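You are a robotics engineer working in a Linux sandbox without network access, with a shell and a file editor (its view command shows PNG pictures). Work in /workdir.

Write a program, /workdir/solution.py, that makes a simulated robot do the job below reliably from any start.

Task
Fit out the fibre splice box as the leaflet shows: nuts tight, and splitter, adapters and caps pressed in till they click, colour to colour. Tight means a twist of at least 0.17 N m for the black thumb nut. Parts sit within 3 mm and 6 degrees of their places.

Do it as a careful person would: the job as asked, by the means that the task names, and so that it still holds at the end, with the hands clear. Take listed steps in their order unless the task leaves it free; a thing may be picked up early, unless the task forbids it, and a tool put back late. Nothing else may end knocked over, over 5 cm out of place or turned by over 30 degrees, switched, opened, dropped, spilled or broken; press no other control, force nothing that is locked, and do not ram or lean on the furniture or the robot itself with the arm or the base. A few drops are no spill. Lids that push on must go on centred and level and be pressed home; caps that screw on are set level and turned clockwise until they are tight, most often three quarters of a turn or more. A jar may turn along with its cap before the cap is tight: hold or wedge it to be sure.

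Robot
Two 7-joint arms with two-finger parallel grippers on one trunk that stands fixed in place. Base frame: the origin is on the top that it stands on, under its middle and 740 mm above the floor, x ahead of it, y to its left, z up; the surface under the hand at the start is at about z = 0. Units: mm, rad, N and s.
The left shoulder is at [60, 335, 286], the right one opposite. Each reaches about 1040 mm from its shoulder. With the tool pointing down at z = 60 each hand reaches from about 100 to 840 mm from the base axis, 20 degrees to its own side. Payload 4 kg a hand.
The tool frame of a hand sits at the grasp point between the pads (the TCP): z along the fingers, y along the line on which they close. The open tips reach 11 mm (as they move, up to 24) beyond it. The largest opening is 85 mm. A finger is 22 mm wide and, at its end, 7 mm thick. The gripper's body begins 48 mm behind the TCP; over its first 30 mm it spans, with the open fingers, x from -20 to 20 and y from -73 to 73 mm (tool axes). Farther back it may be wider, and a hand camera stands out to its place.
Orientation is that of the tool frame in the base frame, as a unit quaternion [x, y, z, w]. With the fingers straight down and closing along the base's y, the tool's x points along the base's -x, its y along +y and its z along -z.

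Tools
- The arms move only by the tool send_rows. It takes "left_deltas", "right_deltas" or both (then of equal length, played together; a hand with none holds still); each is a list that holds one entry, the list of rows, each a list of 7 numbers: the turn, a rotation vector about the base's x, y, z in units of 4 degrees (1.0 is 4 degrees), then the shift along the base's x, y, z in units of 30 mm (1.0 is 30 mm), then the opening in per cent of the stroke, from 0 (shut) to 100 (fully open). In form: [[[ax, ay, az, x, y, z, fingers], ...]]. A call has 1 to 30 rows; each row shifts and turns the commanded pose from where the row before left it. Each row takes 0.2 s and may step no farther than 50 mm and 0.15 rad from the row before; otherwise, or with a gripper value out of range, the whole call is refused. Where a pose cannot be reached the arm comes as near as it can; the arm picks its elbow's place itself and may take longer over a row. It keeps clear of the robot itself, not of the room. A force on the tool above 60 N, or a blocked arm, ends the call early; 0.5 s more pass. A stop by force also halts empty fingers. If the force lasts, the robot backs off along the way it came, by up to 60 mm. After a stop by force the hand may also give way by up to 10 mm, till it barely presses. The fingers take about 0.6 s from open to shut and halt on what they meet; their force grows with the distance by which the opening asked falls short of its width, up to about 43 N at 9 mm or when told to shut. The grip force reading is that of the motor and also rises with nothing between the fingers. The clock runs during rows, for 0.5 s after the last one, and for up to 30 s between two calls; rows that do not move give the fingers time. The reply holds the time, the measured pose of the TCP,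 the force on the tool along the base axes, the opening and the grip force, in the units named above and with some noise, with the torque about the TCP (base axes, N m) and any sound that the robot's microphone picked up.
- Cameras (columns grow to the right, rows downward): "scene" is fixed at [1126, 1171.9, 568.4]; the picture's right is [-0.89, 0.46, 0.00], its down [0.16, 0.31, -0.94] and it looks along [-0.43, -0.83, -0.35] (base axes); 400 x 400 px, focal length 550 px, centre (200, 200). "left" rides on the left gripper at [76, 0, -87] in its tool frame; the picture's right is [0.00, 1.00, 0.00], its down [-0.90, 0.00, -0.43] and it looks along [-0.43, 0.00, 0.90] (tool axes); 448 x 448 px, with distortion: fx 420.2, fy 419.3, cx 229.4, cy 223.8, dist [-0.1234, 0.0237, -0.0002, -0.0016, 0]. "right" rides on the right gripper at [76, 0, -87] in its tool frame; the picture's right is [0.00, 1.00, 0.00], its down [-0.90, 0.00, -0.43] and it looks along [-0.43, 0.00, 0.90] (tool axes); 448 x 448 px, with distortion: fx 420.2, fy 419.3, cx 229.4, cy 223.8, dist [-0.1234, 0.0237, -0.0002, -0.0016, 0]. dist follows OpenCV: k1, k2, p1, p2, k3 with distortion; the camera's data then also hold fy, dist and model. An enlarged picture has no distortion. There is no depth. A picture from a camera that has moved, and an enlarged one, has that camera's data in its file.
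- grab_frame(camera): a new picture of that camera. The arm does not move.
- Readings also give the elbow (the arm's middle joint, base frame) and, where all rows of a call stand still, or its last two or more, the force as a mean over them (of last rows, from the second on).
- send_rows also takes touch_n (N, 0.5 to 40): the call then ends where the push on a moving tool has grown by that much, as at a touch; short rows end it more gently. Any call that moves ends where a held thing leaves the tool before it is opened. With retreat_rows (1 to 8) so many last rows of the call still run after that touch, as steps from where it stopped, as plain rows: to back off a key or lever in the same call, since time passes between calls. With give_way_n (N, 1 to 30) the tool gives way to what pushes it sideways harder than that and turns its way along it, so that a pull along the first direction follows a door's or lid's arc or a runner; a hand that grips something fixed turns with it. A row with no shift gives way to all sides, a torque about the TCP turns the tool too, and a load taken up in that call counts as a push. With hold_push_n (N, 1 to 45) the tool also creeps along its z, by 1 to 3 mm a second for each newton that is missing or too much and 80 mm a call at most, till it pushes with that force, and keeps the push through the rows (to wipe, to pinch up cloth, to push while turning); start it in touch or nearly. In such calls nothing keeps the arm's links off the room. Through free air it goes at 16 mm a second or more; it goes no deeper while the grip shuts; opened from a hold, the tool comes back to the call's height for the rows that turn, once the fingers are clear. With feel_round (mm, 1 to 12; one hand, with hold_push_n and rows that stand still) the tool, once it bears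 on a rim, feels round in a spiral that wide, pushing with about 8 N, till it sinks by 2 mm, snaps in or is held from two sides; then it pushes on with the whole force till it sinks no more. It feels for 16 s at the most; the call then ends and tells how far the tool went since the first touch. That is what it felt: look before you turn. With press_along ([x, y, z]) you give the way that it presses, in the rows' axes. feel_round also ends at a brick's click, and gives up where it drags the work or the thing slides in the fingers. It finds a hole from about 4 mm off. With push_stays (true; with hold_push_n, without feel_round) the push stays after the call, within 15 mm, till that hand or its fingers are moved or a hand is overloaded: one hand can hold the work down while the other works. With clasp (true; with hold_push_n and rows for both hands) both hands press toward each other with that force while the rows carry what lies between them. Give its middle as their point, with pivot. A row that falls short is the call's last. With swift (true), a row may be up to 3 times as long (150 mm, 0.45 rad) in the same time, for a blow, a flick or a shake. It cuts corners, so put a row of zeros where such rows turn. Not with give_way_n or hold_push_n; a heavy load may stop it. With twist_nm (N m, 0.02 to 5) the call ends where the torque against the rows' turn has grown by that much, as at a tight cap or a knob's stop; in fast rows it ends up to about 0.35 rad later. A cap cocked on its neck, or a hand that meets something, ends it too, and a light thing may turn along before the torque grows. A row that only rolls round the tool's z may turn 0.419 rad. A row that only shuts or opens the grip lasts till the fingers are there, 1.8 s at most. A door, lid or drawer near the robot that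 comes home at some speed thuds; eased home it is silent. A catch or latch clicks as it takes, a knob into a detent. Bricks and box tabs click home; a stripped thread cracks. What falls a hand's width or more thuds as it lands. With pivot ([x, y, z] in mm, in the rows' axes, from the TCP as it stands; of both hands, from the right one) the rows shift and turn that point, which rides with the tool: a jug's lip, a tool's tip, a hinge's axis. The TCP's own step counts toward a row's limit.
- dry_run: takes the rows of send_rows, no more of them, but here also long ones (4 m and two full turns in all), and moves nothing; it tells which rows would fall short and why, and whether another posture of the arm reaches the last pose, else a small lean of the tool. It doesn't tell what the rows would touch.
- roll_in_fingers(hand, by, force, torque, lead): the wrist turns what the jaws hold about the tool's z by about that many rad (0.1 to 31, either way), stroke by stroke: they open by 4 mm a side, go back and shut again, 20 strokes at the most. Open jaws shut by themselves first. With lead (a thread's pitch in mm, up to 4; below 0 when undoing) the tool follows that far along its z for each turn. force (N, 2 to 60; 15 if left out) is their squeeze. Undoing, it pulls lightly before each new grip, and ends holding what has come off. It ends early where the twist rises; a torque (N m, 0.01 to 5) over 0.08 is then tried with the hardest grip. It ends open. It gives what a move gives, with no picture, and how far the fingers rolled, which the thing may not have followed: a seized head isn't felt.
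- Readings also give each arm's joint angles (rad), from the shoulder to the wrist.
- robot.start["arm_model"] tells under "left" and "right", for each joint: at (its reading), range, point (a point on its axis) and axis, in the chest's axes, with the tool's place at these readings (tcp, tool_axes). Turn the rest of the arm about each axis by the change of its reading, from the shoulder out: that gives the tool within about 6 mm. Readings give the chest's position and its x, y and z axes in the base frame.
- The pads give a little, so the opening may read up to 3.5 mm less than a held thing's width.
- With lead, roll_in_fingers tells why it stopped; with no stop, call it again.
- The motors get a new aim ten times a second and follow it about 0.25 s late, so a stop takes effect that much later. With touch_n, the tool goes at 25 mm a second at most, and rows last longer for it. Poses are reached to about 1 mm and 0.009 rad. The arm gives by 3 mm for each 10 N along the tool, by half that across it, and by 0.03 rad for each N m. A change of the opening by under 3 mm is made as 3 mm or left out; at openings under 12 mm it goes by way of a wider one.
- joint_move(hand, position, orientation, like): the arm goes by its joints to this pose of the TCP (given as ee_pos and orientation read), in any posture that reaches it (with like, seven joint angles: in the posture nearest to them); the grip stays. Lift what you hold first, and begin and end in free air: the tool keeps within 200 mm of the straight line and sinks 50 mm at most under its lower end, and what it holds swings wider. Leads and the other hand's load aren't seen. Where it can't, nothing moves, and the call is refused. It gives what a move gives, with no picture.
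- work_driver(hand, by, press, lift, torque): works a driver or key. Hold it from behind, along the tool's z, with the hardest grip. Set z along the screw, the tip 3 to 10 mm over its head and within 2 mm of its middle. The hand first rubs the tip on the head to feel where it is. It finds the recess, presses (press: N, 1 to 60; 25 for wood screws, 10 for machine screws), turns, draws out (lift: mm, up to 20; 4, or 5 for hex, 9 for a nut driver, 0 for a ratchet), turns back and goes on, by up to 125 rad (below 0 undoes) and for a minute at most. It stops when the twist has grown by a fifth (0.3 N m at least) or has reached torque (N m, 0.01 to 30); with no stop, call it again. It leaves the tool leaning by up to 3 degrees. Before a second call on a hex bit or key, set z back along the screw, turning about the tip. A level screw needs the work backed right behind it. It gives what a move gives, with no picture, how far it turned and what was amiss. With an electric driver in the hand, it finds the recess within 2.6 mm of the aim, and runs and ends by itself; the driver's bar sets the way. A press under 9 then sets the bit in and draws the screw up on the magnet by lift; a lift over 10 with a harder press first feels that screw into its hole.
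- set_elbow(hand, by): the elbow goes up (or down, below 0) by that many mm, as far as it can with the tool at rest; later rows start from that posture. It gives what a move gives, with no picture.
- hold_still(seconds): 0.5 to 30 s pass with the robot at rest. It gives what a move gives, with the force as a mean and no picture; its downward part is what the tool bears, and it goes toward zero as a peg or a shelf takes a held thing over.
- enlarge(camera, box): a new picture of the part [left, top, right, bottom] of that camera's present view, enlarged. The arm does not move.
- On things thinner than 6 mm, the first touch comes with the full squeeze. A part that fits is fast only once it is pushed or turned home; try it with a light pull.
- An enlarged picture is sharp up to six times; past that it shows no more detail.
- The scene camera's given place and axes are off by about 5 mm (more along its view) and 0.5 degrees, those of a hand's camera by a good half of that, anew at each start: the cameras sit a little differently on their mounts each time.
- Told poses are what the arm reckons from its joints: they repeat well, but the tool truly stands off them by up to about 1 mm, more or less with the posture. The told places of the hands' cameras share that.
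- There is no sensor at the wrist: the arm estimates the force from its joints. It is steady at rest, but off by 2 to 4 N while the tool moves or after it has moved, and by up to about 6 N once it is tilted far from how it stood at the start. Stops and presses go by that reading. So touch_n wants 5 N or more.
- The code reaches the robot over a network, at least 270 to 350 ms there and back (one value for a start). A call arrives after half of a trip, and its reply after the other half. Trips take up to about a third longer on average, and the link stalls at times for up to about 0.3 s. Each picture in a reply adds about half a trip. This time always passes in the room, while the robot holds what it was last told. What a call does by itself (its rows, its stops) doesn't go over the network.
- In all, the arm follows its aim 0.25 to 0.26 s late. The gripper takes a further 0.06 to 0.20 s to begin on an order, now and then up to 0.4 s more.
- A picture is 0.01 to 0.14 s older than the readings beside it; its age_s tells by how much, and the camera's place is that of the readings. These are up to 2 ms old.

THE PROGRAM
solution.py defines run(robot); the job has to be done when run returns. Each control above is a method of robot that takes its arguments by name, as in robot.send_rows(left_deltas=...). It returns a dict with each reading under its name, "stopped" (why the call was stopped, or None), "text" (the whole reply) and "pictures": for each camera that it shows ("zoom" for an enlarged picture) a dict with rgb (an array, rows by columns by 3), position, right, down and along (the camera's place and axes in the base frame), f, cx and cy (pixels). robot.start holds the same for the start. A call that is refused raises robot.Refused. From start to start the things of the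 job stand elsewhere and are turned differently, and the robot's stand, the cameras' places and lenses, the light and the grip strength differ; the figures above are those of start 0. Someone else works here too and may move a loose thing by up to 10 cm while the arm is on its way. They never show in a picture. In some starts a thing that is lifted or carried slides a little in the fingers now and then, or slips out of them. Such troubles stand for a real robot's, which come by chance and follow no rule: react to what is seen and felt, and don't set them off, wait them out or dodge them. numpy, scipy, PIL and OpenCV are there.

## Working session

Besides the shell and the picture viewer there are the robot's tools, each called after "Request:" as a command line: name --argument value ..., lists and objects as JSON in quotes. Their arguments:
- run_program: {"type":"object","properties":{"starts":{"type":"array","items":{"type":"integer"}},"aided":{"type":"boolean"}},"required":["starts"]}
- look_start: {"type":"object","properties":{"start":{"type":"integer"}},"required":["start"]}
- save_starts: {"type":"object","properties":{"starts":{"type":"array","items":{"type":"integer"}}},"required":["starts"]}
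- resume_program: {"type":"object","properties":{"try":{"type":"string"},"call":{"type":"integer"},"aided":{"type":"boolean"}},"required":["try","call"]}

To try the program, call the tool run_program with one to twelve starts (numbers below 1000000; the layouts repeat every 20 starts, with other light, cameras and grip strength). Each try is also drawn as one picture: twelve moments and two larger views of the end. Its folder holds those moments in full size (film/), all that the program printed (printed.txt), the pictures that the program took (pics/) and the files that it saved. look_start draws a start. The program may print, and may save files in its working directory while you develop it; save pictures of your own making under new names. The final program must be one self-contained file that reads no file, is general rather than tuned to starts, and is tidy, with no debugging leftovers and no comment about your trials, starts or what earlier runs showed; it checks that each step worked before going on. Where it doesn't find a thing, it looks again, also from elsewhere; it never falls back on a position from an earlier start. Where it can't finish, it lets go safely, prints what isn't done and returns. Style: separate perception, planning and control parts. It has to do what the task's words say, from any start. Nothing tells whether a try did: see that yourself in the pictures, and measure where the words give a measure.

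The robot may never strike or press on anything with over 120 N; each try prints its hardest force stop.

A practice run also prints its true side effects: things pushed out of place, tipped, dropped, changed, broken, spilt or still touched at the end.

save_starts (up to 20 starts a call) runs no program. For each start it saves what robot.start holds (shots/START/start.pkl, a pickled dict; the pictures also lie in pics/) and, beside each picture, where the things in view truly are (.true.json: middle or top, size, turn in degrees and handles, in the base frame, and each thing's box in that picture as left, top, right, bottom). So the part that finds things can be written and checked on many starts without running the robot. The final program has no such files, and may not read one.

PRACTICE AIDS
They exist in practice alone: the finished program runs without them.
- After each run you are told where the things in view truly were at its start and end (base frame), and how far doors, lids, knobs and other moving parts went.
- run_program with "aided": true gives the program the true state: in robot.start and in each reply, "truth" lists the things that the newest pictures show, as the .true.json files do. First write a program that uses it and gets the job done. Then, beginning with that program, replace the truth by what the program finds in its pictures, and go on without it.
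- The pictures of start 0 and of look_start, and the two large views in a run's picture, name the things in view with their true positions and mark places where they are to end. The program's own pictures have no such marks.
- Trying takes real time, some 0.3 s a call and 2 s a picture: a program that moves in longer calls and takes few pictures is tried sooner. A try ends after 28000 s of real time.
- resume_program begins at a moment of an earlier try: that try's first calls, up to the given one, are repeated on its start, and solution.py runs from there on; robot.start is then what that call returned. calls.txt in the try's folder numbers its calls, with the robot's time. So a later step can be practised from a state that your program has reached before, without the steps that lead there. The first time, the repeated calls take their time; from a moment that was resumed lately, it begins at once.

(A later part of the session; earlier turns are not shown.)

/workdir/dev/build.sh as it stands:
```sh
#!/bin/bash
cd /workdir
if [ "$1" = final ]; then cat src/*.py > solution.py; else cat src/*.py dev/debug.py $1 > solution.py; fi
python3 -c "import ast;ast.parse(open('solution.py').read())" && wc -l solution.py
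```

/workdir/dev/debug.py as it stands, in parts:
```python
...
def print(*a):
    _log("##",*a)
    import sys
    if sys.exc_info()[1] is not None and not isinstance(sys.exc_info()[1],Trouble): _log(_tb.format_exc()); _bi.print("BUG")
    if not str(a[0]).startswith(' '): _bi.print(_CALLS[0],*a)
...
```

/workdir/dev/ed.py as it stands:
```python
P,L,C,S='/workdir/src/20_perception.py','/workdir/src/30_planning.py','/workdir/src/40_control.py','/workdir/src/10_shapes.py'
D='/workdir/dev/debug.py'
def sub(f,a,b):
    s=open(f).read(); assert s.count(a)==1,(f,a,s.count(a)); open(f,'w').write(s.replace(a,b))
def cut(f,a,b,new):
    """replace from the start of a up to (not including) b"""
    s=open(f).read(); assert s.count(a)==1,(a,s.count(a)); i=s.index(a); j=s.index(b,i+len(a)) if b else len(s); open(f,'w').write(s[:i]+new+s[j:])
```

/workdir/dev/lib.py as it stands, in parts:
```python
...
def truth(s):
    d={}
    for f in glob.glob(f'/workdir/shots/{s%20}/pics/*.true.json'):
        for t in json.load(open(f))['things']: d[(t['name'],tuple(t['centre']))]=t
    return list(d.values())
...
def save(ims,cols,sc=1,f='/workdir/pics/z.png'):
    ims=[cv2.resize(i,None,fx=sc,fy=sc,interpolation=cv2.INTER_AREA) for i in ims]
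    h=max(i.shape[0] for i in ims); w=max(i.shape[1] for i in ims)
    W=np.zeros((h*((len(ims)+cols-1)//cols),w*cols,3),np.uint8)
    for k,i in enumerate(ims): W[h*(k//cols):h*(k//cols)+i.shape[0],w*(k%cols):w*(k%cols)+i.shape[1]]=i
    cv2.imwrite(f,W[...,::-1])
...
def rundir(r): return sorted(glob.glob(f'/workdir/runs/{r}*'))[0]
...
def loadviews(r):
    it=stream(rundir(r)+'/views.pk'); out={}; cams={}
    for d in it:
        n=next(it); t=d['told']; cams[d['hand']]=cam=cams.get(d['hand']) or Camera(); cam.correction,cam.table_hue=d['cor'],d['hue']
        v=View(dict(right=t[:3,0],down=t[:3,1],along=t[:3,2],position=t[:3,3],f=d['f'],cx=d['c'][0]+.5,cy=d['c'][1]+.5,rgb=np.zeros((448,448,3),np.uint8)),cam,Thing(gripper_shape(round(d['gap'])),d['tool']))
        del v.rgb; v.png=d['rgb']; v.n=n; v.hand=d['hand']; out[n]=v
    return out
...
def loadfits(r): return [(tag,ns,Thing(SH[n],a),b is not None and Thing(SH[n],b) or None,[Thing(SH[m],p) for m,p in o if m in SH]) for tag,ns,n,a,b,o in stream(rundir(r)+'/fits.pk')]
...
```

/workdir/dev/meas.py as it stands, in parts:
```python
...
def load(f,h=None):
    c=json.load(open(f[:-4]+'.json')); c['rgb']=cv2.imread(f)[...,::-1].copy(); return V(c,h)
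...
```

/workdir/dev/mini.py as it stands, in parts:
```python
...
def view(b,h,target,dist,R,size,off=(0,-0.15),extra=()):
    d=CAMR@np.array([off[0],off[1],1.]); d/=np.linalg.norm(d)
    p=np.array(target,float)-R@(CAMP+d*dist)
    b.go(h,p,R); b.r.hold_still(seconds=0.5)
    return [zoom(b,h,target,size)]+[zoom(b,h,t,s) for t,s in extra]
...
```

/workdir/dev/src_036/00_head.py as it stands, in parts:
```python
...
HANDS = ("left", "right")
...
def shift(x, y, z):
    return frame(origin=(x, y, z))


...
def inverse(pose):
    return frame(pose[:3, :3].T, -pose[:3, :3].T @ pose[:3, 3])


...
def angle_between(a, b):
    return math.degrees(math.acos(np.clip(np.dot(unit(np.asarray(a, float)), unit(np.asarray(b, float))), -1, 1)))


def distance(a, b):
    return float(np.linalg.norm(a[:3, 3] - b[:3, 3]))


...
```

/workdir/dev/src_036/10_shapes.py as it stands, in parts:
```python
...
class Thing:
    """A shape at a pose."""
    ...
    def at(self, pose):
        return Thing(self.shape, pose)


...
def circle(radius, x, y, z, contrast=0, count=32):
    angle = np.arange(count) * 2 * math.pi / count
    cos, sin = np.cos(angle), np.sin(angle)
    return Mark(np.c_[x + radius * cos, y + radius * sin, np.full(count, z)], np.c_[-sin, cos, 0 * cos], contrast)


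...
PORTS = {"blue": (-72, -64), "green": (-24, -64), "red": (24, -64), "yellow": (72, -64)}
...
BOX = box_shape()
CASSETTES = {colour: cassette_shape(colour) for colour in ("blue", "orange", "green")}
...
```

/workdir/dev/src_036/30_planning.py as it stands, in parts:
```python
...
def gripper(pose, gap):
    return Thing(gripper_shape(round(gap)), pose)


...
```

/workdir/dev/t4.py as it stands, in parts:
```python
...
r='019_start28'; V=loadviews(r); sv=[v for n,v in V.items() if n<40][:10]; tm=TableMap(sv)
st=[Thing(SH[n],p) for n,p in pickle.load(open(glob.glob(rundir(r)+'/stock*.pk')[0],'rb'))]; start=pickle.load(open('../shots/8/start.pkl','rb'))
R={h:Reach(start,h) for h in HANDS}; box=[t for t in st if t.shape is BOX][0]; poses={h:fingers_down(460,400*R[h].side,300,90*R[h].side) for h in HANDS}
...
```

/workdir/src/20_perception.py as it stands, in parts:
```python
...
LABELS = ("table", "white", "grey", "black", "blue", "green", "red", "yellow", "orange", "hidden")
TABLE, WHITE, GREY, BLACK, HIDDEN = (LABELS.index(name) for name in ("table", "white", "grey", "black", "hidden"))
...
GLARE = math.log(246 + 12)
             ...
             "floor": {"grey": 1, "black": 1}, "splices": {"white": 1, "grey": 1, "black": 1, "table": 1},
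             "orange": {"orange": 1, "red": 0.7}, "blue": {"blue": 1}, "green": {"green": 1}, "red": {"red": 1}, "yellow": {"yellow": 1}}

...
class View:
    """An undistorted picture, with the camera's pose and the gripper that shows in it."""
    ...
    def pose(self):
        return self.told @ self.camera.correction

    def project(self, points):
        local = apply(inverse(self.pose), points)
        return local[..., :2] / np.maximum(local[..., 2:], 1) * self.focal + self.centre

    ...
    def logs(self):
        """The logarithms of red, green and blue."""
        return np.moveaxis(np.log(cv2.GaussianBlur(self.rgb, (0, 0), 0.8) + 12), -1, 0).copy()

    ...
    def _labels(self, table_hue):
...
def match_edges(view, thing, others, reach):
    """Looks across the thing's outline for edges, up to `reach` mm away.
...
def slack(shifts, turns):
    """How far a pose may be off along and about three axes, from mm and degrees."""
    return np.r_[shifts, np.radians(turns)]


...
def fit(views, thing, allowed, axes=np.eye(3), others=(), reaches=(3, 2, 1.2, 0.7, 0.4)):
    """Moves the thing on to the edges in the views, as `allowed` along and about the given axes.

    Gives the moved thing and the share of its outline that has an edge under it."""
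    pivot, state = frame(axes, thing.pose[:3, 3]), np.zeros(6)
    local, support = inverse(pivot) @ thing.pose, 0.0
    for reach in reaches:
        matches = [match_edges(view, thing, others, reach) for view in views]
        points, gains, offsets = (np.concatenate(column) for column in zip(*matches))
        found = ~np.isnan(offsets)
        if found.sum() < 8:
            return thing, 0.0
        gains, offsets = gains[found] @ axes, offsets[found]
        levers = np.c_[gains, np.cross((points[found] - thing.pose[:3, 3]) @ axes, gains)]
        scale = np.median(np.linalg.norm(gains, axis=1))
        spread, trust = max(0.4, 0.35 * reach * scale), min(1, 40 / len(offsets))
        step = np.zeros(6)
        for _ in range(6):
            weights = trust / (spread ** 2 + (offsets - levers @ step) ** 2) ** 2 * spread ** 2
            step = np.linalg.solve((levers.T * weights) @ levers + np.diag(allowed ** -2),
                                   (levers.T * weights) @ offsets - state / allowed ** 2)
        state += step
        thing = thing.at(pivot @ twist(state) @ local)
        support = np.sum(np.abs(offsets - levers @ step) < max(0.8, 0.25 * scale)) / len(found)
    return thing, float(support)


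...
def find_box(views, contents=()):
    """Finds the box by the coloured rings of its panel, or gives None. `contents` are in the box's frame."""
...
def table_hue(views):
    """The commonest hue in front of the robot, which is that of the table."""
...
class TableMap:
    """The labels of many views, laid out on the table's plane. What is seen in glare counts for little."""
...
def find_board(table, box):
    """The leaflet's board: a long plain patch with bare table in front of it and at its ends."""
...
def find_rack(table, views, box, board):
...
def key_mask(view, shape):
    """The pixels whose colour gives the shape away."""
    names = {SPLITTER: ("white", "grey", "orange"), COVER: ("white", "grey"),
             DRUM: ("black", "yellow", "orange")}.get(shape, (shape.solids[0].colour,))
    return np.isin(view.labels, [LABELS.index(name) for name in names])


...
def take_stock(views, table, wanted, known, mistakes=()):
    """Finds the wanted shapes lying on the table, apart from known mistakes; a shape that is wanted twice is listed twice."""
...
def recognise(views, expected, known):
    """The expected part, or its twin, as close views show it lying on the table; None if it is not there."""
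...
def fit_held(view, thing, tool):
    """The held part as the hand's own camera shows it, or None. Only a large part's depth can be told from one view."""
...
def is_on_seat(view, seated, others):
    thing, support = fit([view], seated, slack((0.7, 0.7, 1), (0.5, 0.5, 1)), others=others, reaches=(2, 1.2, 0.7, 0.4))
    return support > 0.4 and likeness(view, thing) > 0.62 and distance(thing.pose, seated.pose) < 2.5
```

```bash
cd /workdir/dev; cat > t43.py <<'E'
import os; os.environ['OMP_NUM_THREADS']=os.environ['OPENBLAS_NUM_THREADS']='1'
from lib import *
from collections import Counter
cv2.setNumThreads(1)
from multiprocessing import Pool
LEVEL=float(sys.argv[1]); TAGS=os.environ.get('TAGS','rec held is_on_seat measure_box').split()
def prepared(r):
    V=loadviews(r); G={}
    for h in HANDS:
        own=[v for v in V.values() if v.hand==h][:5]
        g=np.median(np.concatenate([v.rgb[...,1][v.labels==TABLE] for v in own])); G[h]=LEVEL/g if LEVEL else 1
    V=loadviews(r); View._labels.cache_clear()
    def get(n):
        v=V[n]
        if 'rgb' not in vars(v): v.rgb=np.minimum(cv2.imdecode(v.png,1).astype(np.float32)*G[v.hand],255)
        return v
    for h in HANDS:
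        own=[get(n) for n in [n for n,v in V.items() if v.hand==h][:5]]; own[0].camera.table_hue=table_hue(own)
    return get
def one(r):
    get=prepared(r); out=[]; N=Counter()
    for tag,ns,a,b,o in loadfits(r):
        if tag not in TAGS or not b: continue
        vs=[get(n) for n in ns]; bad=None
        if not vs: continue
        if tag=='rec':
            c=recognise(vs,b,o)
            if c is None or c.shape is not b.shape: bad=c and c.shape.name or 'None'
            elif distance(b.pose,c.pose)>1.2 or (angle_between(b.pose[:3,2],c.pose[:3,2])>6 and not b.shape.reversible): bad=f'{distance(b.pose,c.pose):.1f} {angle_between(b.pose[:3,2],c.pose[:3,2]):.0f}'
        if tag=='held':
            c=fit_held(vs[0],a,vs[0].gripper.pose)
            if c is None: bad='None'
            elif distance(b.pose,c.pose)>1.2 or angle_between(b.pose[:3,2],c.pose[:3,2])>6: bad=f'{distance(b.pose,c.pose):.1f} {angle_between(b.pose[:3,2],c.pose[:3,2]):.0f}'
        if tag=='is_on_seat':
            if not is_on_seat(vs[0],a,o): bad='no'
        if tag=='measure_box':
            c,s=fit(vs,a,slack((3, 3, 0.7), (0.1, 0.1, 1)),others=o,reaches=(2.5,1.5,0.8,0.5,0.3))
            if s<0.5 or distance(b.pose,c.pose)>0.7: bad=f'{s:.2f} {distance(b.pose,c.pose):.1f}'
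        N[tag]+=1
        if bad: N[tag+' BAD']+=1; out.append(f'{r[-3:]}/{ns[0]} {tag[:4]} {a.shape.name} {bad}')
        for v in vs:
            for k in ('rgb','logs','tones'): vars(v).pop(k,None)
    return N,out
if __name__=='__main__':
  with Pool(2) as p:
    T=Counter(); O=[]
    for n,o in p.imap(one,[os.path.basename(d) for a in sys.argv[2:] for d in sorted(glob.glob(f'/workdir/runs/{a}*'))]): T+=n; O+=o
  print('LEVEL',LEVEL,dict(sorted(T.items()))); print('; '.join(sorted(O,key=lambda s:s.split()[1:3])))
E
R="028_start180 028_start183 029_start194 029_start199"
time python3 t43.py 0 $R; time python3 t43.py 330 $R
```

```text
LEVEL 0.0 {'held': 189, 'is_on_seat': 71, 'is_on_seat BAD': 1, 'measure_box': 143, 'rec': 78}
180/148 is_o green cassette no
LEVEL 330.0 {'held': 189, 'held BAD': 1, 'is_on_seat': 71, 'is_on_seat BAD': 5, 'measure_box': 143, 'measure_box BAD': 3, 'rec': 78, 'rec BAD': 5}
194/307 held splitter 2.0 0; 180/148 is_o green cassette no; 180/121 is_o orange cassette no; 183/122 is_o orange cassette no; 194/143 is_o orange cassette no; 199/127 is_o orange cassette no; 183/726 meas box 0.67 0.7; 199/647 meas box 0.67 0.8; 199/698 meas box 0.78 0.8; 180/100 rec orange cassette None; 183/97 rec orange cassette None; 194/97 rec orange cassette None; 194/122 rec orange cassette None; 199/101 rec orange cassette None
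real	1m13.424s
user	2m15.539s
sys	0m3.976s

real	1m7.756s
user	2m7.139s
sys	0m3.527s
```

```bash
cd /workdir/dev; cat > t44.py <<'E'
import sys; sys.argv=['',330]
import t43; from t43 import *
ims=[]
for L in (0,270,330):
  t43.LEVEL=L
  for r,ns in (('028_start180',(100,121)),('029_start199',(101,))):
    get=prepared(r)
    for n in ns:
        v=get(n); ims+=[v.rgb.astype(np.uint8),PAL[v.labels]]
        if L==0:
            m=v.labels==LABELS.index('orange'); t=np.median(v.logs[:,v.labels==TABLE],axis=1); print(n,np.exp(t)-12,(np.percentile(v.logs[:,m],[5,25,50,75,95],axis=1)-t).T.round(2))
save(ims,6,0.5)
E
python3 t44.py
```

```text
100 [151.86 116.74  76.95] [[-0.18  0.16  0.31  0.36  0.39]
 [-0.65 -0.32 -0.17 -0.1  -0.05]
 [-1.16 -0.93 -0.72 -0.54 -0.45]]
121 [152.85 119.87  77.86] [[-0.36  0.01  0.17  0.23  0.26]
 [-0.79 -0.51 -0.33 -0.26 -0.2 ]
 [-1.34 -1.09 -0.92 -0.71 -0.58]]
101 [175.42 144.2   90.64] [[-0.31 -0.02  0.1   0.15  0.25]
 [-0.79 -0.51 -0.42 -0.36 -0.26]
 [-1.34 -1.08 -0.97 -0.86 -0.68]]
```

View /workdir/pics/z.png

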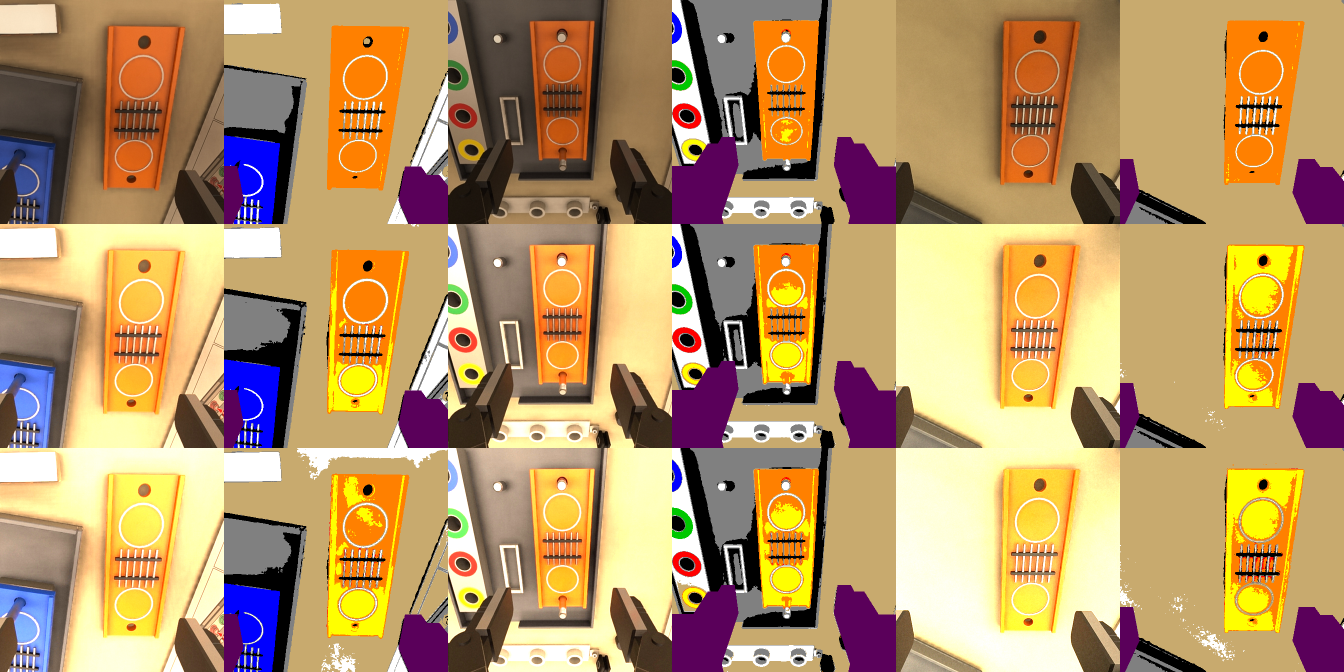

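```bash
cd /workdir/dev; grep -n '"orange"' ../src/*.py | cut -c1-220; cat > e.py <<'E'
from ed import *
sub(P,'''             "orange": {"orange": 1, "red": 0.7}, "blue": {"blue": 1}, "green": {"green": 1}, "red": {"red": 1}, "yellow": {"yellow": 1}}''',
'''             "orange": {"orange": 1, "yellow": 0.9, "red": 0.7}, **{colour: {colour: 1} for colour in PORTS}}''')
sub(P,'''COVER: ("white", "grey"),
''','''COVER: ("white", "grey"), CASSETTES["orange"]: ("orange", "yellow"),
''')
E
python3 e.py; grep -n "^PORTS\|^CASSETTES" ../src/*.py | cut -c1-200
R="028_start180 028_start183 029_start194 029_start199"
python3 t43.py 330 $R; R="028_start18[1245] 029_start20[12]"; python3 t43.py 330 $R;  python3 t43.py 250 $R; SRC=/workdir/dev/src_036 python3 t43.py 250 $R
```

```text
../src/10_shapes.py:213:CASSETTES = {colour: cassette_shape(colour) for colour in ("blue", "orange", "green")}
../src/10_shapes.py:222:SPLITTER = Shape("splitter", [block("metal", span(30), span(7), span(10), 0.7), block("orange", span(17), span(5.2), (9.8, 10.1))],
../src/10_shapes.py:223:                 cuboid(29.8, 6.8, 9.8), traced=False, rests=(ON_SIDE, UPRIGHT, UPSIDE_DOWN), face=("orange", lattice(15, 4, 10.1)))
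../src/20_perception.py:6:LABELS = ("table", "white", "grey", "black", "blue", "green", "red", "yellow", "orange", "hidden")
../src/20_perception.py:12:        "yellow": (0, -0.85), "orange": (0.42, -0.38)}
../src/20_perception.py:16:BLUES = {"table": 0, "grey": 0.4, "blue": 0.4, "green": -0.45, "red": -0.8, "yellow": -1, "orange": -0.62}
../src/20_perception.py:20:             "metal": {"white": 1, "grey": 1, "black": 0.5, "table": 0.3}, "winding": {"yellow": 1, "orange": 1, "black": 0.8},
../src/20_perception.py:22:             "orange": {"orange": 1, "red": 0.7}, "blue": {"blue": 1}, "green": {"green": 1}, "red": {"red": 1}, "yellow": {"yellow": 1}}
../src/20_perception.py:437:    names = {SPLITTER: ("white", "grey", "orange"), COVER: ("white", "grey"),
../src/20_perception.py:438:             DRUM: ("black", "yellow", "orange")}.get(shape, (shape.solids[0].colour,))
../src/30_planning.py:22:    steps = [Step(CASSETTES[colour], shift(*STACK, z), STUD_TOP + 6 - z) for colour, z in (("blue", 26), ("orange", 38), ("green", 50))]
../src/10_shapes.py:166:PORTS = {"blue": (-72, -64), "green": (-24, -64), "red": (24, -64), "yellow": (72, -64)}
../src/10_shapes.py:213:CASSETTES = {colour: cassette_shape(colour) for colour in ("blue", "orange", "green")}
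LEVEL 330.0 {'held': 189, 'held BAD': 1, 'is_on_seat': 71, 'is_on_seat BAD': 1, 'measure_box': 143, 'measure_box BAD': 3, 'rec': 78}
194/307 held splitter 2.0 0; 180/148 is_o green cassette no; 183/726 meas box 0.67 0.7; 199/647 meas box 0.67 0.8; 199/698 meas box 0.78 0.8
LEVEL 330.0 {'held': 285, 'held BAD': 5, 'is_on_seat': 102, 'is_on_seat BAD': 4, 'measure_box': 210, 'measure_box BAD': 11, 'rec': 122, 'rec BAD': 1}
202/81 held blue cassette 1.3 0; 184/559 held red adapter None; 182/380 held splitter 2.2 2; 185/307 held splitter 1.2 0; 201/302 held splitter 1.3 1; 184/99 is_o blue cassette no; 182/159 is_o green cassette no; 181/393 is_o splitter no; 201/316 is_o splitter no; 181/113 meas box 0.49 0.5; 181/292 meas box 0.47 0.5; 181/393 meas box 0.45 0.3; 182/451 meas box 0.73 0.8; 182/463 meas box 0.75 0.9; 184/691 meas box 0.67 0.7; 184/731 meas box 0.62 0.7; 201/87 meas box 0.48 0.5; 201/262 meas box 0.59 0.8; 202/678 meas box 0.73 0.8; 202/707 meas box 0.68 1.0; 181/299 rec splitter None
LEVEL 250.0 {'held': 285, 'held BAD': 2, 'is_on_seat': 102, 'is_on_seat BAD': 2, 'measure_box': 210, 'measure_box BAD': 1, 'rec': 122}
182/380 held splitter 2.2 2; 185/307 held splitter 1.2 0; 184/99 is_o blue cassette no; 182/159 is_o green cassette no; 181/292 meas box 0.61 0.7
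LEVEL 250.0 {'held': 285, 'held BAD': 2, 'is_on_seat': 102, 'is_on_seat BAD': 6, 'measure_box': 210, 'measure_box BAD': 1, 'rec': 122, 'rec BAD': 5}
182/380 held splitter 2.2 2; 185/307 held splitter 1.2 0; 184/99 is_o blue cassette no; 182/340 is_o drum no; 202/316 is_o drum no; 182/159 is_o green cassette no; 182/125 is_o orange cassette no; 202/366 is_o splitter no; 181/292 meas box 0.61 0.7; 182/319 rec drum None; 202/295 rec drum None; 202/97 rec orange cassette None; 182/250 rec thumb nut None; 202/227 rec thumb nut None
```

```bash
cd /workdir/dev; cat > t45.py <<'E'
import sys; sys.argv=['',0]
import t43; from t43 import *
def go(r):
    get=prepared(r); rng=np.random.default_rng(1); good=[];bad=[]
    for tag,ns,a,b,o in loadfits(r):
        if tag!='measure_box': continue
        vs=[get(ns[0])]; f=lambda a:fit(vs,a,slack((3, 3, 0.7), (0.1, 0.1, 1)),others=o,reaches=(2.5,1.5,0.8,0.5,0.3))
        good.append(f(a)[1])
        for k in range(5):
            d=rng.uniform(3,30); t=rng.uniform(0,7); c,s=f(a.at(shift(d*np.cos(t),d*np.sin(t),0)@a.pose))
            if distance(c.pose,b.pose)>1.5: bad.append(s)
    return good,bad
with Pool(2) as p: R=p.map(go,['028_start181','028_start182','029_start201','029_start202'])
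print(np.percentile(sum([r[0] for r in R],[]),[0,5,50,100]),np.percentile(sum([r[1] for r in R],[]),[50,90,95,98,99,100]))
E
python3 t45.py; R="028_start18[1245] 029_start20[12]"; python3 t43.py 0 $R; grep -h "fit is_on_seat \(99\|159\) " ../runs/028_start18[24]/log.txt
```

```text
[0.79 0.82 0.9  1.  ] [0.14 0.36 0.4  0.46 0.49 0.59]
LEVEL 0.0 {'held': 285, 'is_on_seat': 102, 'is_on_seat BAD': 2, 'measure_box': 210, 'rec': 122}
184/99 is_o blue cassette no; 182/159 is_o green cassette no
     fit is_on_seat 159 [-0.3  0.9 -0.7] [ 0.  -0.1 -0. ] support 0.38 like 0.00
     fit is_on_seat 99 [-0.  -0.7 -0.3] [-0.1 -0.   0.3] support 0.13 like 0.00
```

```bash
cd /workdir/dev; cat > t44.py <<'E'
import sys; sys.argv=['',330]
import t43; from t43 import *
ims=[]
for r,sel in (('028_start181',(113,393,299)),('029_start201',(87,316)),('029_start202',(707,))):
    get=prepared(r)
    for tag,ns,a,b,o in loadfits(r):
        if ns and ns[0] in sel and tag in('measure_box','rec'):
            v=get(ns[0]); p,g,off=match_edges(v,b,o,0.3); im=v.rgb.astype(np.uint8).copy()
            for u,e in zip(v.project(p),off): cv2.circle(im,tuple(u.round().astype(int)),1,(0,160,0) if abs(e)<0.8 else (255,0,0) if np.isnan(e) else (0,0,255),-1)
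            ims.append(im)
save(ims,3,1)
E
python3 t44.py
```

```text
(no output)
```

View /workdir/pics/z.png

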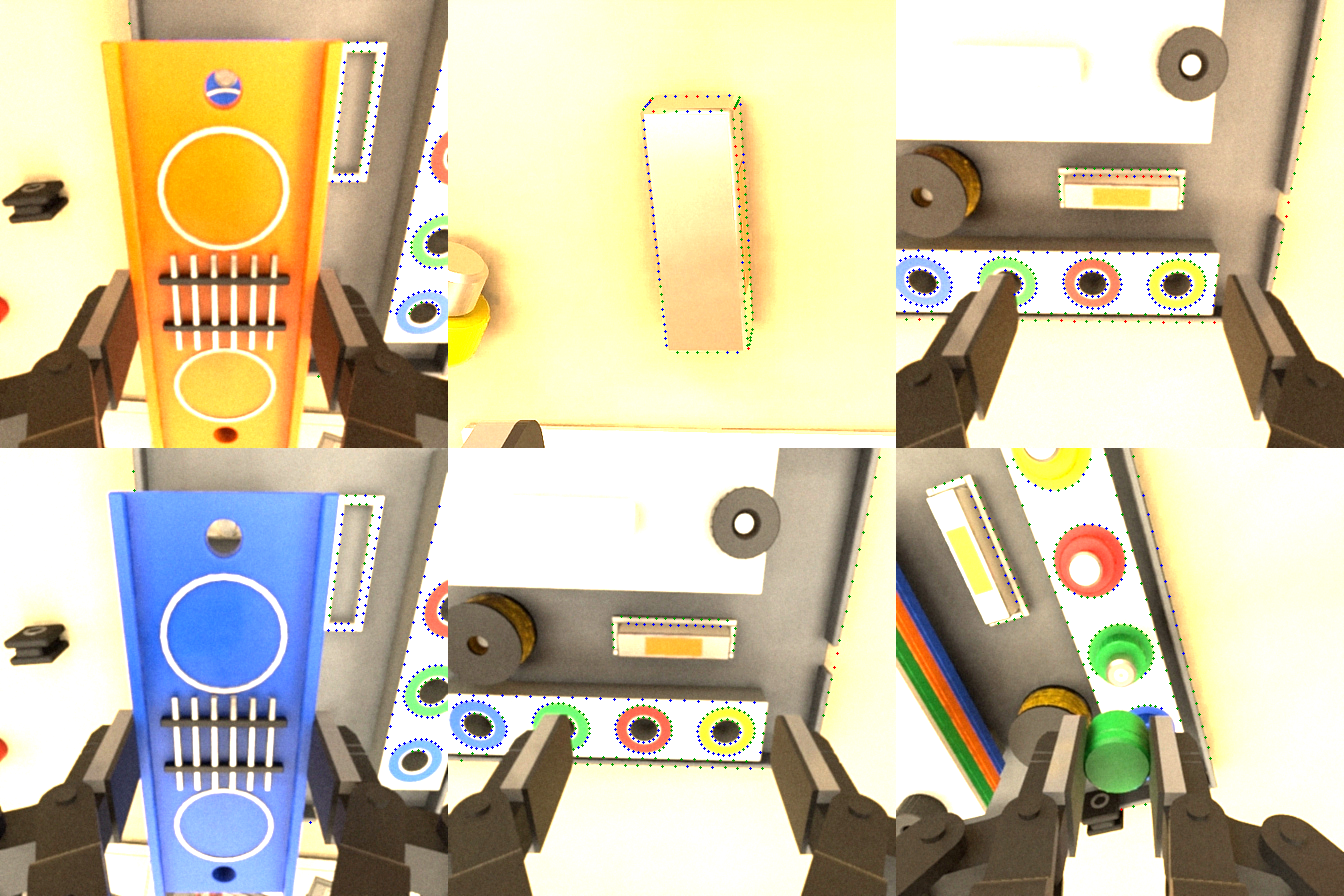

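```bash
cd /workdir/dev; cat > e.py <<'E'
from ed import *
sub(P,'''    local, support = inverse(pivot) @ thing.pose, 0.0
''','''    local, support = inverse(pivot) @ thing.pose, 0.0
    bleed = max((np.mean(view.logs[1] > GLARE) for view in views), default=0)    # glare spreads over the edges
''')
sub(P,"< max(0.8, 0.25 * scale))","< max(0.8, 0.25 * scale) + bleed)")
E
python3 e.py; R="028_start18[1245] 029_start20[12]"; python3 t43.py 330 $R; python3 t43.py 0 030_start22
```

```text
LEVEL 330.0 {'held': 285, 'held BAD': 5, 'is_on_seat': 102, 'is_on_seat BAD': 4, 'measure_box': 210, 'measure_box BAD': 7, 'rec': 122, 'rec BAD': 1}
202/81 held blue cassette 1.3 0; 184/559 held red adapter None; 182/380 held splitter 2.2 2; 185/307 held splitter 1.2 0; 201/302 held splitter 1.3 1; 184/99 is_o blue cassette no; 182/159 is_o green cassette no; 181/393 is_o splitter no; 201/316 is_o splitter no; 182/451 meas box 0.88 0.8; 182/463 meas box 0.88 0.9; 184/691 meas box 0.78 0.7; 184/731 meas box 0.82 0.7; 201/262 meas box 0.71 0.8; 202/678 meas box 0.89 0.8; 202/707 meas box 0.91 1.0; 181/299 rec splitter None
LEVEL 0.0 {'held': 368, 'is_on_seat': 196, 'is_on_seat BAD': 93, 'measure_box': 250, 'rec': 147}
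220/561 is_o blue adapter no; 220/561 is_o blue adapter no; 220/561 is_o blue adapter no; 220/1038 is_o blue cap no; 220/1038 is_o blue cap no; 223/92 is_o blue cassette no; 223/762 is_o blue cap no; 223/762 is_o blue cap no; 224/907 is_o blue cap no; 224/907 is_o blue cap no; 224/993 is_o blue cap no; 224/993 is_o blue cap no; 226/1282 is_o blue cap no; 226/1282 is_o blue cap no; 228/540 is_o blue adapter no; 228/540 is_o blue adapter no; 228/540 is_o blue adapter no; 229/526 is_o blue adapter no; 229/526 is_o blue adapter no; 229/526 is_o blue adapter no; 226/182 is_o cover no; 228/219 is_o cover no; 220/306 is_o drum no; 229/330 is_o drum no; 226/1565 is_o green cap no; 226/1565 is_o green cap no; 228/994 is_o green cap no; 228/994 is_o green cap no; 228/1054 is_o green cap no; 228/1054 is_o green cap no; 229/635 is_o green adapter no; 229/635 is_o green adapter no; 229/635 is_o green adapter no; 220/460 is_o grommet no; 224/428 is_o grommet no; 226/810 is_o grommet no; 224/668 is_o red adapter no; 224/668 is_o red adapter no; 224/668 is_o red adapter no; 226/1636 is_o red cap no; 226/1636 is_o red cap no; 228/1201 is_o red cap no; 228/1201 is_o red cap no; 229/956 is_o red cap no; 229/956 is_o red cap no; 226/568 is_o splitter no; 226/568 is_o splitter no; 226/654 is_o splitter no; 226/654 is_o splitter no; 228/388 is_o splitter no; 228/388 is_o splitter no; 220/204 is_o thumb nut no; 220/204 is_o thumb nut no; 220/204 is_o thumb nut no; 220/204 is_o thumb nut no; 223/236 is_o thumb nut no; 223/236 is_o thumb nut no; 223/236 is_o thumb nut no; 223/236 is_o thumb nut no; 224/255 is_o thumb nut no; 224/255 is_o thumb nut no; 224/255 is_o thumb nut no; 224/255 is_o thumb nut no; 226/254 is_o thumb nut no; 226/254 is_o thumb nut no; 226/254 is_o thumb nut no; 226/254 is_o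 thumb nut no; 226/392 is_o thumb nut no; 226/392 is_o thumb nut no; 226/392 is_o thumb nut no; 226/392 is_o thumb nut no; 229/204 is_o thumb nut no; 229/204 is_o thumb nut no; 229/204 is_o thumb nut no; 229/204 is_o thumb nut no; 220/970 is_o yellow adapter no; 220/970 is_o yellow adapter no; 220/970 is_o yellow adapter no; 223/934 is_o yellow cap no; 223/934 is_o yellow cap no; 224/796 is_o yellow adapter no; 224/796 is_o yellow adapter no; 224/796 is_o yellow adapter no; 226/1193 is_o yellow adapter no; 226/1193 is_o yellow adapter no; 226/1193 is_o yellow adapter no; 228/876 is_o yellow adapter no; 228/876 is_o yellow adapter no; 228/876 is_o yellow adapter no; 228/1426 is_o yellow cap no; 228/1426 is_o yellow cap no; 229/1024 is_o yellow cap no; 229/1024 is_o yellow cap no
```

```bash
cd /workdir/dev; TAGS=is_on_seat python3 t43.py 0 030_ 029_ > /tmp/a; TAGS=is_on_seat SRC=/workdir/dev/src_036 python3 t43.py 0 030_ 029_ > /tmp/b; head -1 /tmp/a /tmp/b; diff <(tail -1 /tmp/a | tr ';' '\n') <(tail -1 /tmp/b | tr ';' '\n')
cat > t46.py <<'E'
# first survey of each dev run: box, board, rack and stock, against the recorded ones
from t43 import *
def go(r):
    get=prepared(r); f=sorted(glob.glob(rundir(r)+'/stock*.pk'),key=lambda f:int(f.split('stock')[-1][:-3]))[0]
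    old=[Thing(SH[n],p) for n,p in pickle.load(open(f,'rb'))]
    l=next(l for l in open(rundir(r)+'/log.txt') if l.startswith('   stock')); S=[get(n) for n in eval(l[9:l.index(']')+1])]
    t=time.process_time(); box=find_box(S)
    if not box: return r[-3:]+' NO BOX'
    tm=TableMap(S); board=find_board(tm,box); rack=find_rack(tm,S,box,board); K=[k for k in (box,board,rack) if k]
    new=take_stock(S,tm,ALL,K)+K
    d=lambda A,B:[(a.shape.name,a.pose[:2,3].round().tolist()) for a in A if not any(a.shape is b.shape and distance(a.pose,b.pose)<8 for b in B)]
    return f'{r[-3:]} lost {d(old,new)} new {d(new,old)} {time.process_time()-t:.0f}s' if d(old,new) or d(new,old) else ''
with Pool(2) as p:
    R=p.map(go,[os.path.basename(d) for a in sys.argv[2:] for d in sorted(glob.glob(f'/workdir/runs/{a}*'))]); print(LEVEL,len(R),*[x for x in R if x],sep='\n')
E
python3 t46.py 0 028 029_start19
```

```text
==> /tmp/a <==
LEVEL 0.0 {'is_on_seat': 553, 'is_on_seat BAD': 173}

==> /tmp/b <==
LEVEL 0.0 {'is_on_seat': 553, 'is_on_seat BAD': 173}
0.0
20
189 lost [('rack', [514.0, 231.0])] new [('rack', [506.0, 231.0])] 33s
```

```bash
cd /workdir/dev; python3 t46.py 250 028 029_start19; python3 t46.py 320 028 029_start19
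```

```text
250.0
20
184 lost [('rack', [505.0, 180.0])] new [('rack', [514.0, 180.0])] 31s
189 lost [('rack', [514.0, 231.0])] new [('rack', [505.0, 231.0])] 42s
199 lost [('green adapter', [287.0, -420.0])] new [('green adapter', [732.0, 73.0])] 33s
Still running in the background as job /tmp/bash_jobs.1000/a717e38cee89 (pid 11970).
```

```bash
cat /tmp/bash_jobs.1000/a717e38cee89/stdout | tail -n +6
```

```text
320.0
20
181 lost [('splitter', [556.0, 101.0]), ('leaflet', [261.0, 23.0]), ('rack', [506.0, 180.0])] new [('splitter', [-40.0, -335.0]), ('leaflet', [483.0, -508.0]), ('rack', [514.0, 180.0])] 58s
182 lost [('cover', [16.0, -139.0]), ('leaflet', [282.0, 104.0])] new [('cover', [35.0, -353.0]), ('leaflet', [123.0, -64.0])] 49s
183 lost [('leaflet', [306.0, 11.0])] new [('leaflet', [498.0, -502.0])] 64s
184 lost [('cover', [257.0, -310.0]), ('splitter', [659.0, 88.0]), ('yellow adapter', [590.0, 343.0]), ('leaflet', [267.0, 29.0])] new [('splitter', [236.0, -511.0]), ('leaflet', [180.0, -349.0])] 54s
185 lost [('leaflet', [270.0, -10.0])] new [('leaflet', [-15.0, 71.0])] 58s
186 lost [('leaflet', [279.0, 47.0])] new [('leaflet', [480.0, -499.0])] 61s
187 lost [('cover', [386.0, -353.0]), ('yellow adapter', [502.0, 209.0]), ('leaflet', [273.0, -40.0])] new [('yellow adapter', [509.0, 216.0]), ('cover', [65.0, 246.0]), ('leaflet', [489.0, -499.0])] 62s
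188 lost [('splitter', [674.0, 200.0]), ('leaflet', [276.0, 14.0])] new [('splitter', [266.0, -511.0]), ('leaflet', [9.0, -58.0])] 56s
189 lost [('splitter', [633.0, 151.0]), ('leaflet', [282.0, 68.0]), ('rack', [514.0, 231.0])] new [('splitter', [284.0, -4.0]), ('leaflet', [18.0, 140.0]), ('rack', [501.0, 231.0])] 64s
190 lost [('leaflet', [270.0, -16.0]), ('rack', [506.0, 180.0])] new [('leaflet', [486.0, -502.0]), ('rack', [515.0, 180.0])] 65s
191 lost [('cover', [350.0, -326.0]), ('yellow cap', [331.0, -111.0]), ('leaflet', [276.0, 26.0])] new [('leaflet', [216.0, -364.0])] 55s
192 lost [('cover', [253.0, -293.0]), ('leaflet', [255.0, 41.0])] new [('leaflet', [267.0, -163.0])] 42s
193 lost [('leaflet', [276.0, 14.0])] new [('leaflet', [276.0, 5.0])] 43s
194 lost [('leaflet', [261.0, 5.0])] new [('leaflet', [510.0, -499.0])] 49s
195 lost [('cover', [286.0, -269.0]), ('leaflet', [261.0, 29.0])] new [('cover', [301.0, -274.0]), ('leaflet', [258.0, -127.0])] 47s
196 lost [('leaflet', [267.0, -22.0]), ('rack', [505.0, 180.0])] new [('leaflet', [-15.0, -91.0]), ('rack', [514.0, 180.0])] 55s
197 lost [('leaflet', [255.0, -25.0])] new [('leaflet', [480.0, -502.0])] 54s
198 lost [('cover', [233.0, -343.0]), ('leaflet', [270.0, -37.0])] new [('cover', [241.0, -156.0]), ('leaflet', [180.0, -367.0])] 45s
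199 lost [('cover', [69.0, -129.0]), ('green adapter', [287.0, -420.0]), ('leaflet', [315.0, 146.0])] new [('green adapter', [733.0, 72.0]), ('cover', [32.0, -339.0]), ('leaflet', [150.0, -46.0])] 45s
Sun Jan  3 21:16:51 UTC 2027
```

```bash
cd /workdir/dev; sed -i 's|G\[h\]=LEVEL/g if LEVEL else 1|G[h]=LEVEL/g if LEVEL and h in os.environ.get("HAND",h) else 1|' t43.py; sed -i 's|new=take_stock(S,tm,ALL,K)+K|new=(old[:-3] if "FAST" in os.environ else take_stock(S,tm,ALL,K))+K|' t46.py; FAST=1 HAND=left python3 t46.py 320 028 029_start19;  FAST=1 HAND=right python3 t46.py 320 028 029_start19; python3 -c "
from lib import *
print([(x['name'],x['centre']) for x in truth(19) if 'green' in x['name']])"; grep -n "green adapter" ../runs/029_start199/log.txt | cut -c1-200 | grep -v stock | head
```

```text
320.0
20
181 lost [('rack', [506.0, 180.0])] new [('rack', [514.0, 180.0])] 6s
189 lost [('rack', [514.0, 231.0])] new [('rack', [501.0, 231.0])] 6s
190 lost [('rack', [506.0, 180.0])] new [('rack', [515.0, 180.0])] 5s
192 lost [('leaflet', [255.0, 41.0])] new [('leaflet', [255.0, 29.0])] 6s
196 lost [('rack', [505.0, 180.0])] new [('rack', [514.0, 180.0])] 6s
320.0
20
189 lost [('rack', [514.0, 231.0])] new [('rack', [506.0, 231.0])] 6s
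197 lost [('leaflet', [255.0, -25.0])] new [('leaflet', [480.0, -502.0])] 7s
[('green splice cassette', [308.0, -393.0, 6.0]), ('green bulkhead adapter', [733.0, 73.0, 12.0]), ('green sealing cap', [603.0, -119.0, 9.0])]
593:   recognise [493, 496] green adapter [ 287.1 -420.1   13.3] None 
594:   fallen [493, 496] green adapter [ 287. -420.   13.] 20 (287.1,-420.1,13.3 y-109.1 z[-0.89  0.31  0.34]) -> None 
595:## Trying again: the green adapter is not where it was.
605:   fallen [501, 504, 507] green adapter [ 287. -420.   20.] 160 (287.1,-420.1,20.0 y0.0 z[0. 0. 1.]) -> None 
629:   recognise [538, 541] green adapter [732.9  71.6  13.2] (733.3,72.7,11.9 y20.3 z[ 0.35 -0.94 -0.  ]) 
656:   recognise [561, 564] green adapter [490.  220.   12.3] (490.8,219.5,12.6 y-0.4 z[-0.01 -1.   -0.  ]) 
719:##   DONE green adapter 1333
```

```bash
cd /workdir; mkdir -p dev/src_037; cp src/* dev/src_037/; dev/build.sh final; python3 dev/lint.py; dev/build.sh
```

```text
2221 solution.py
unused ['_', 'run']
undefined []
attr stored never read {'thing'}
longest 143 22
2319 solution.py
```

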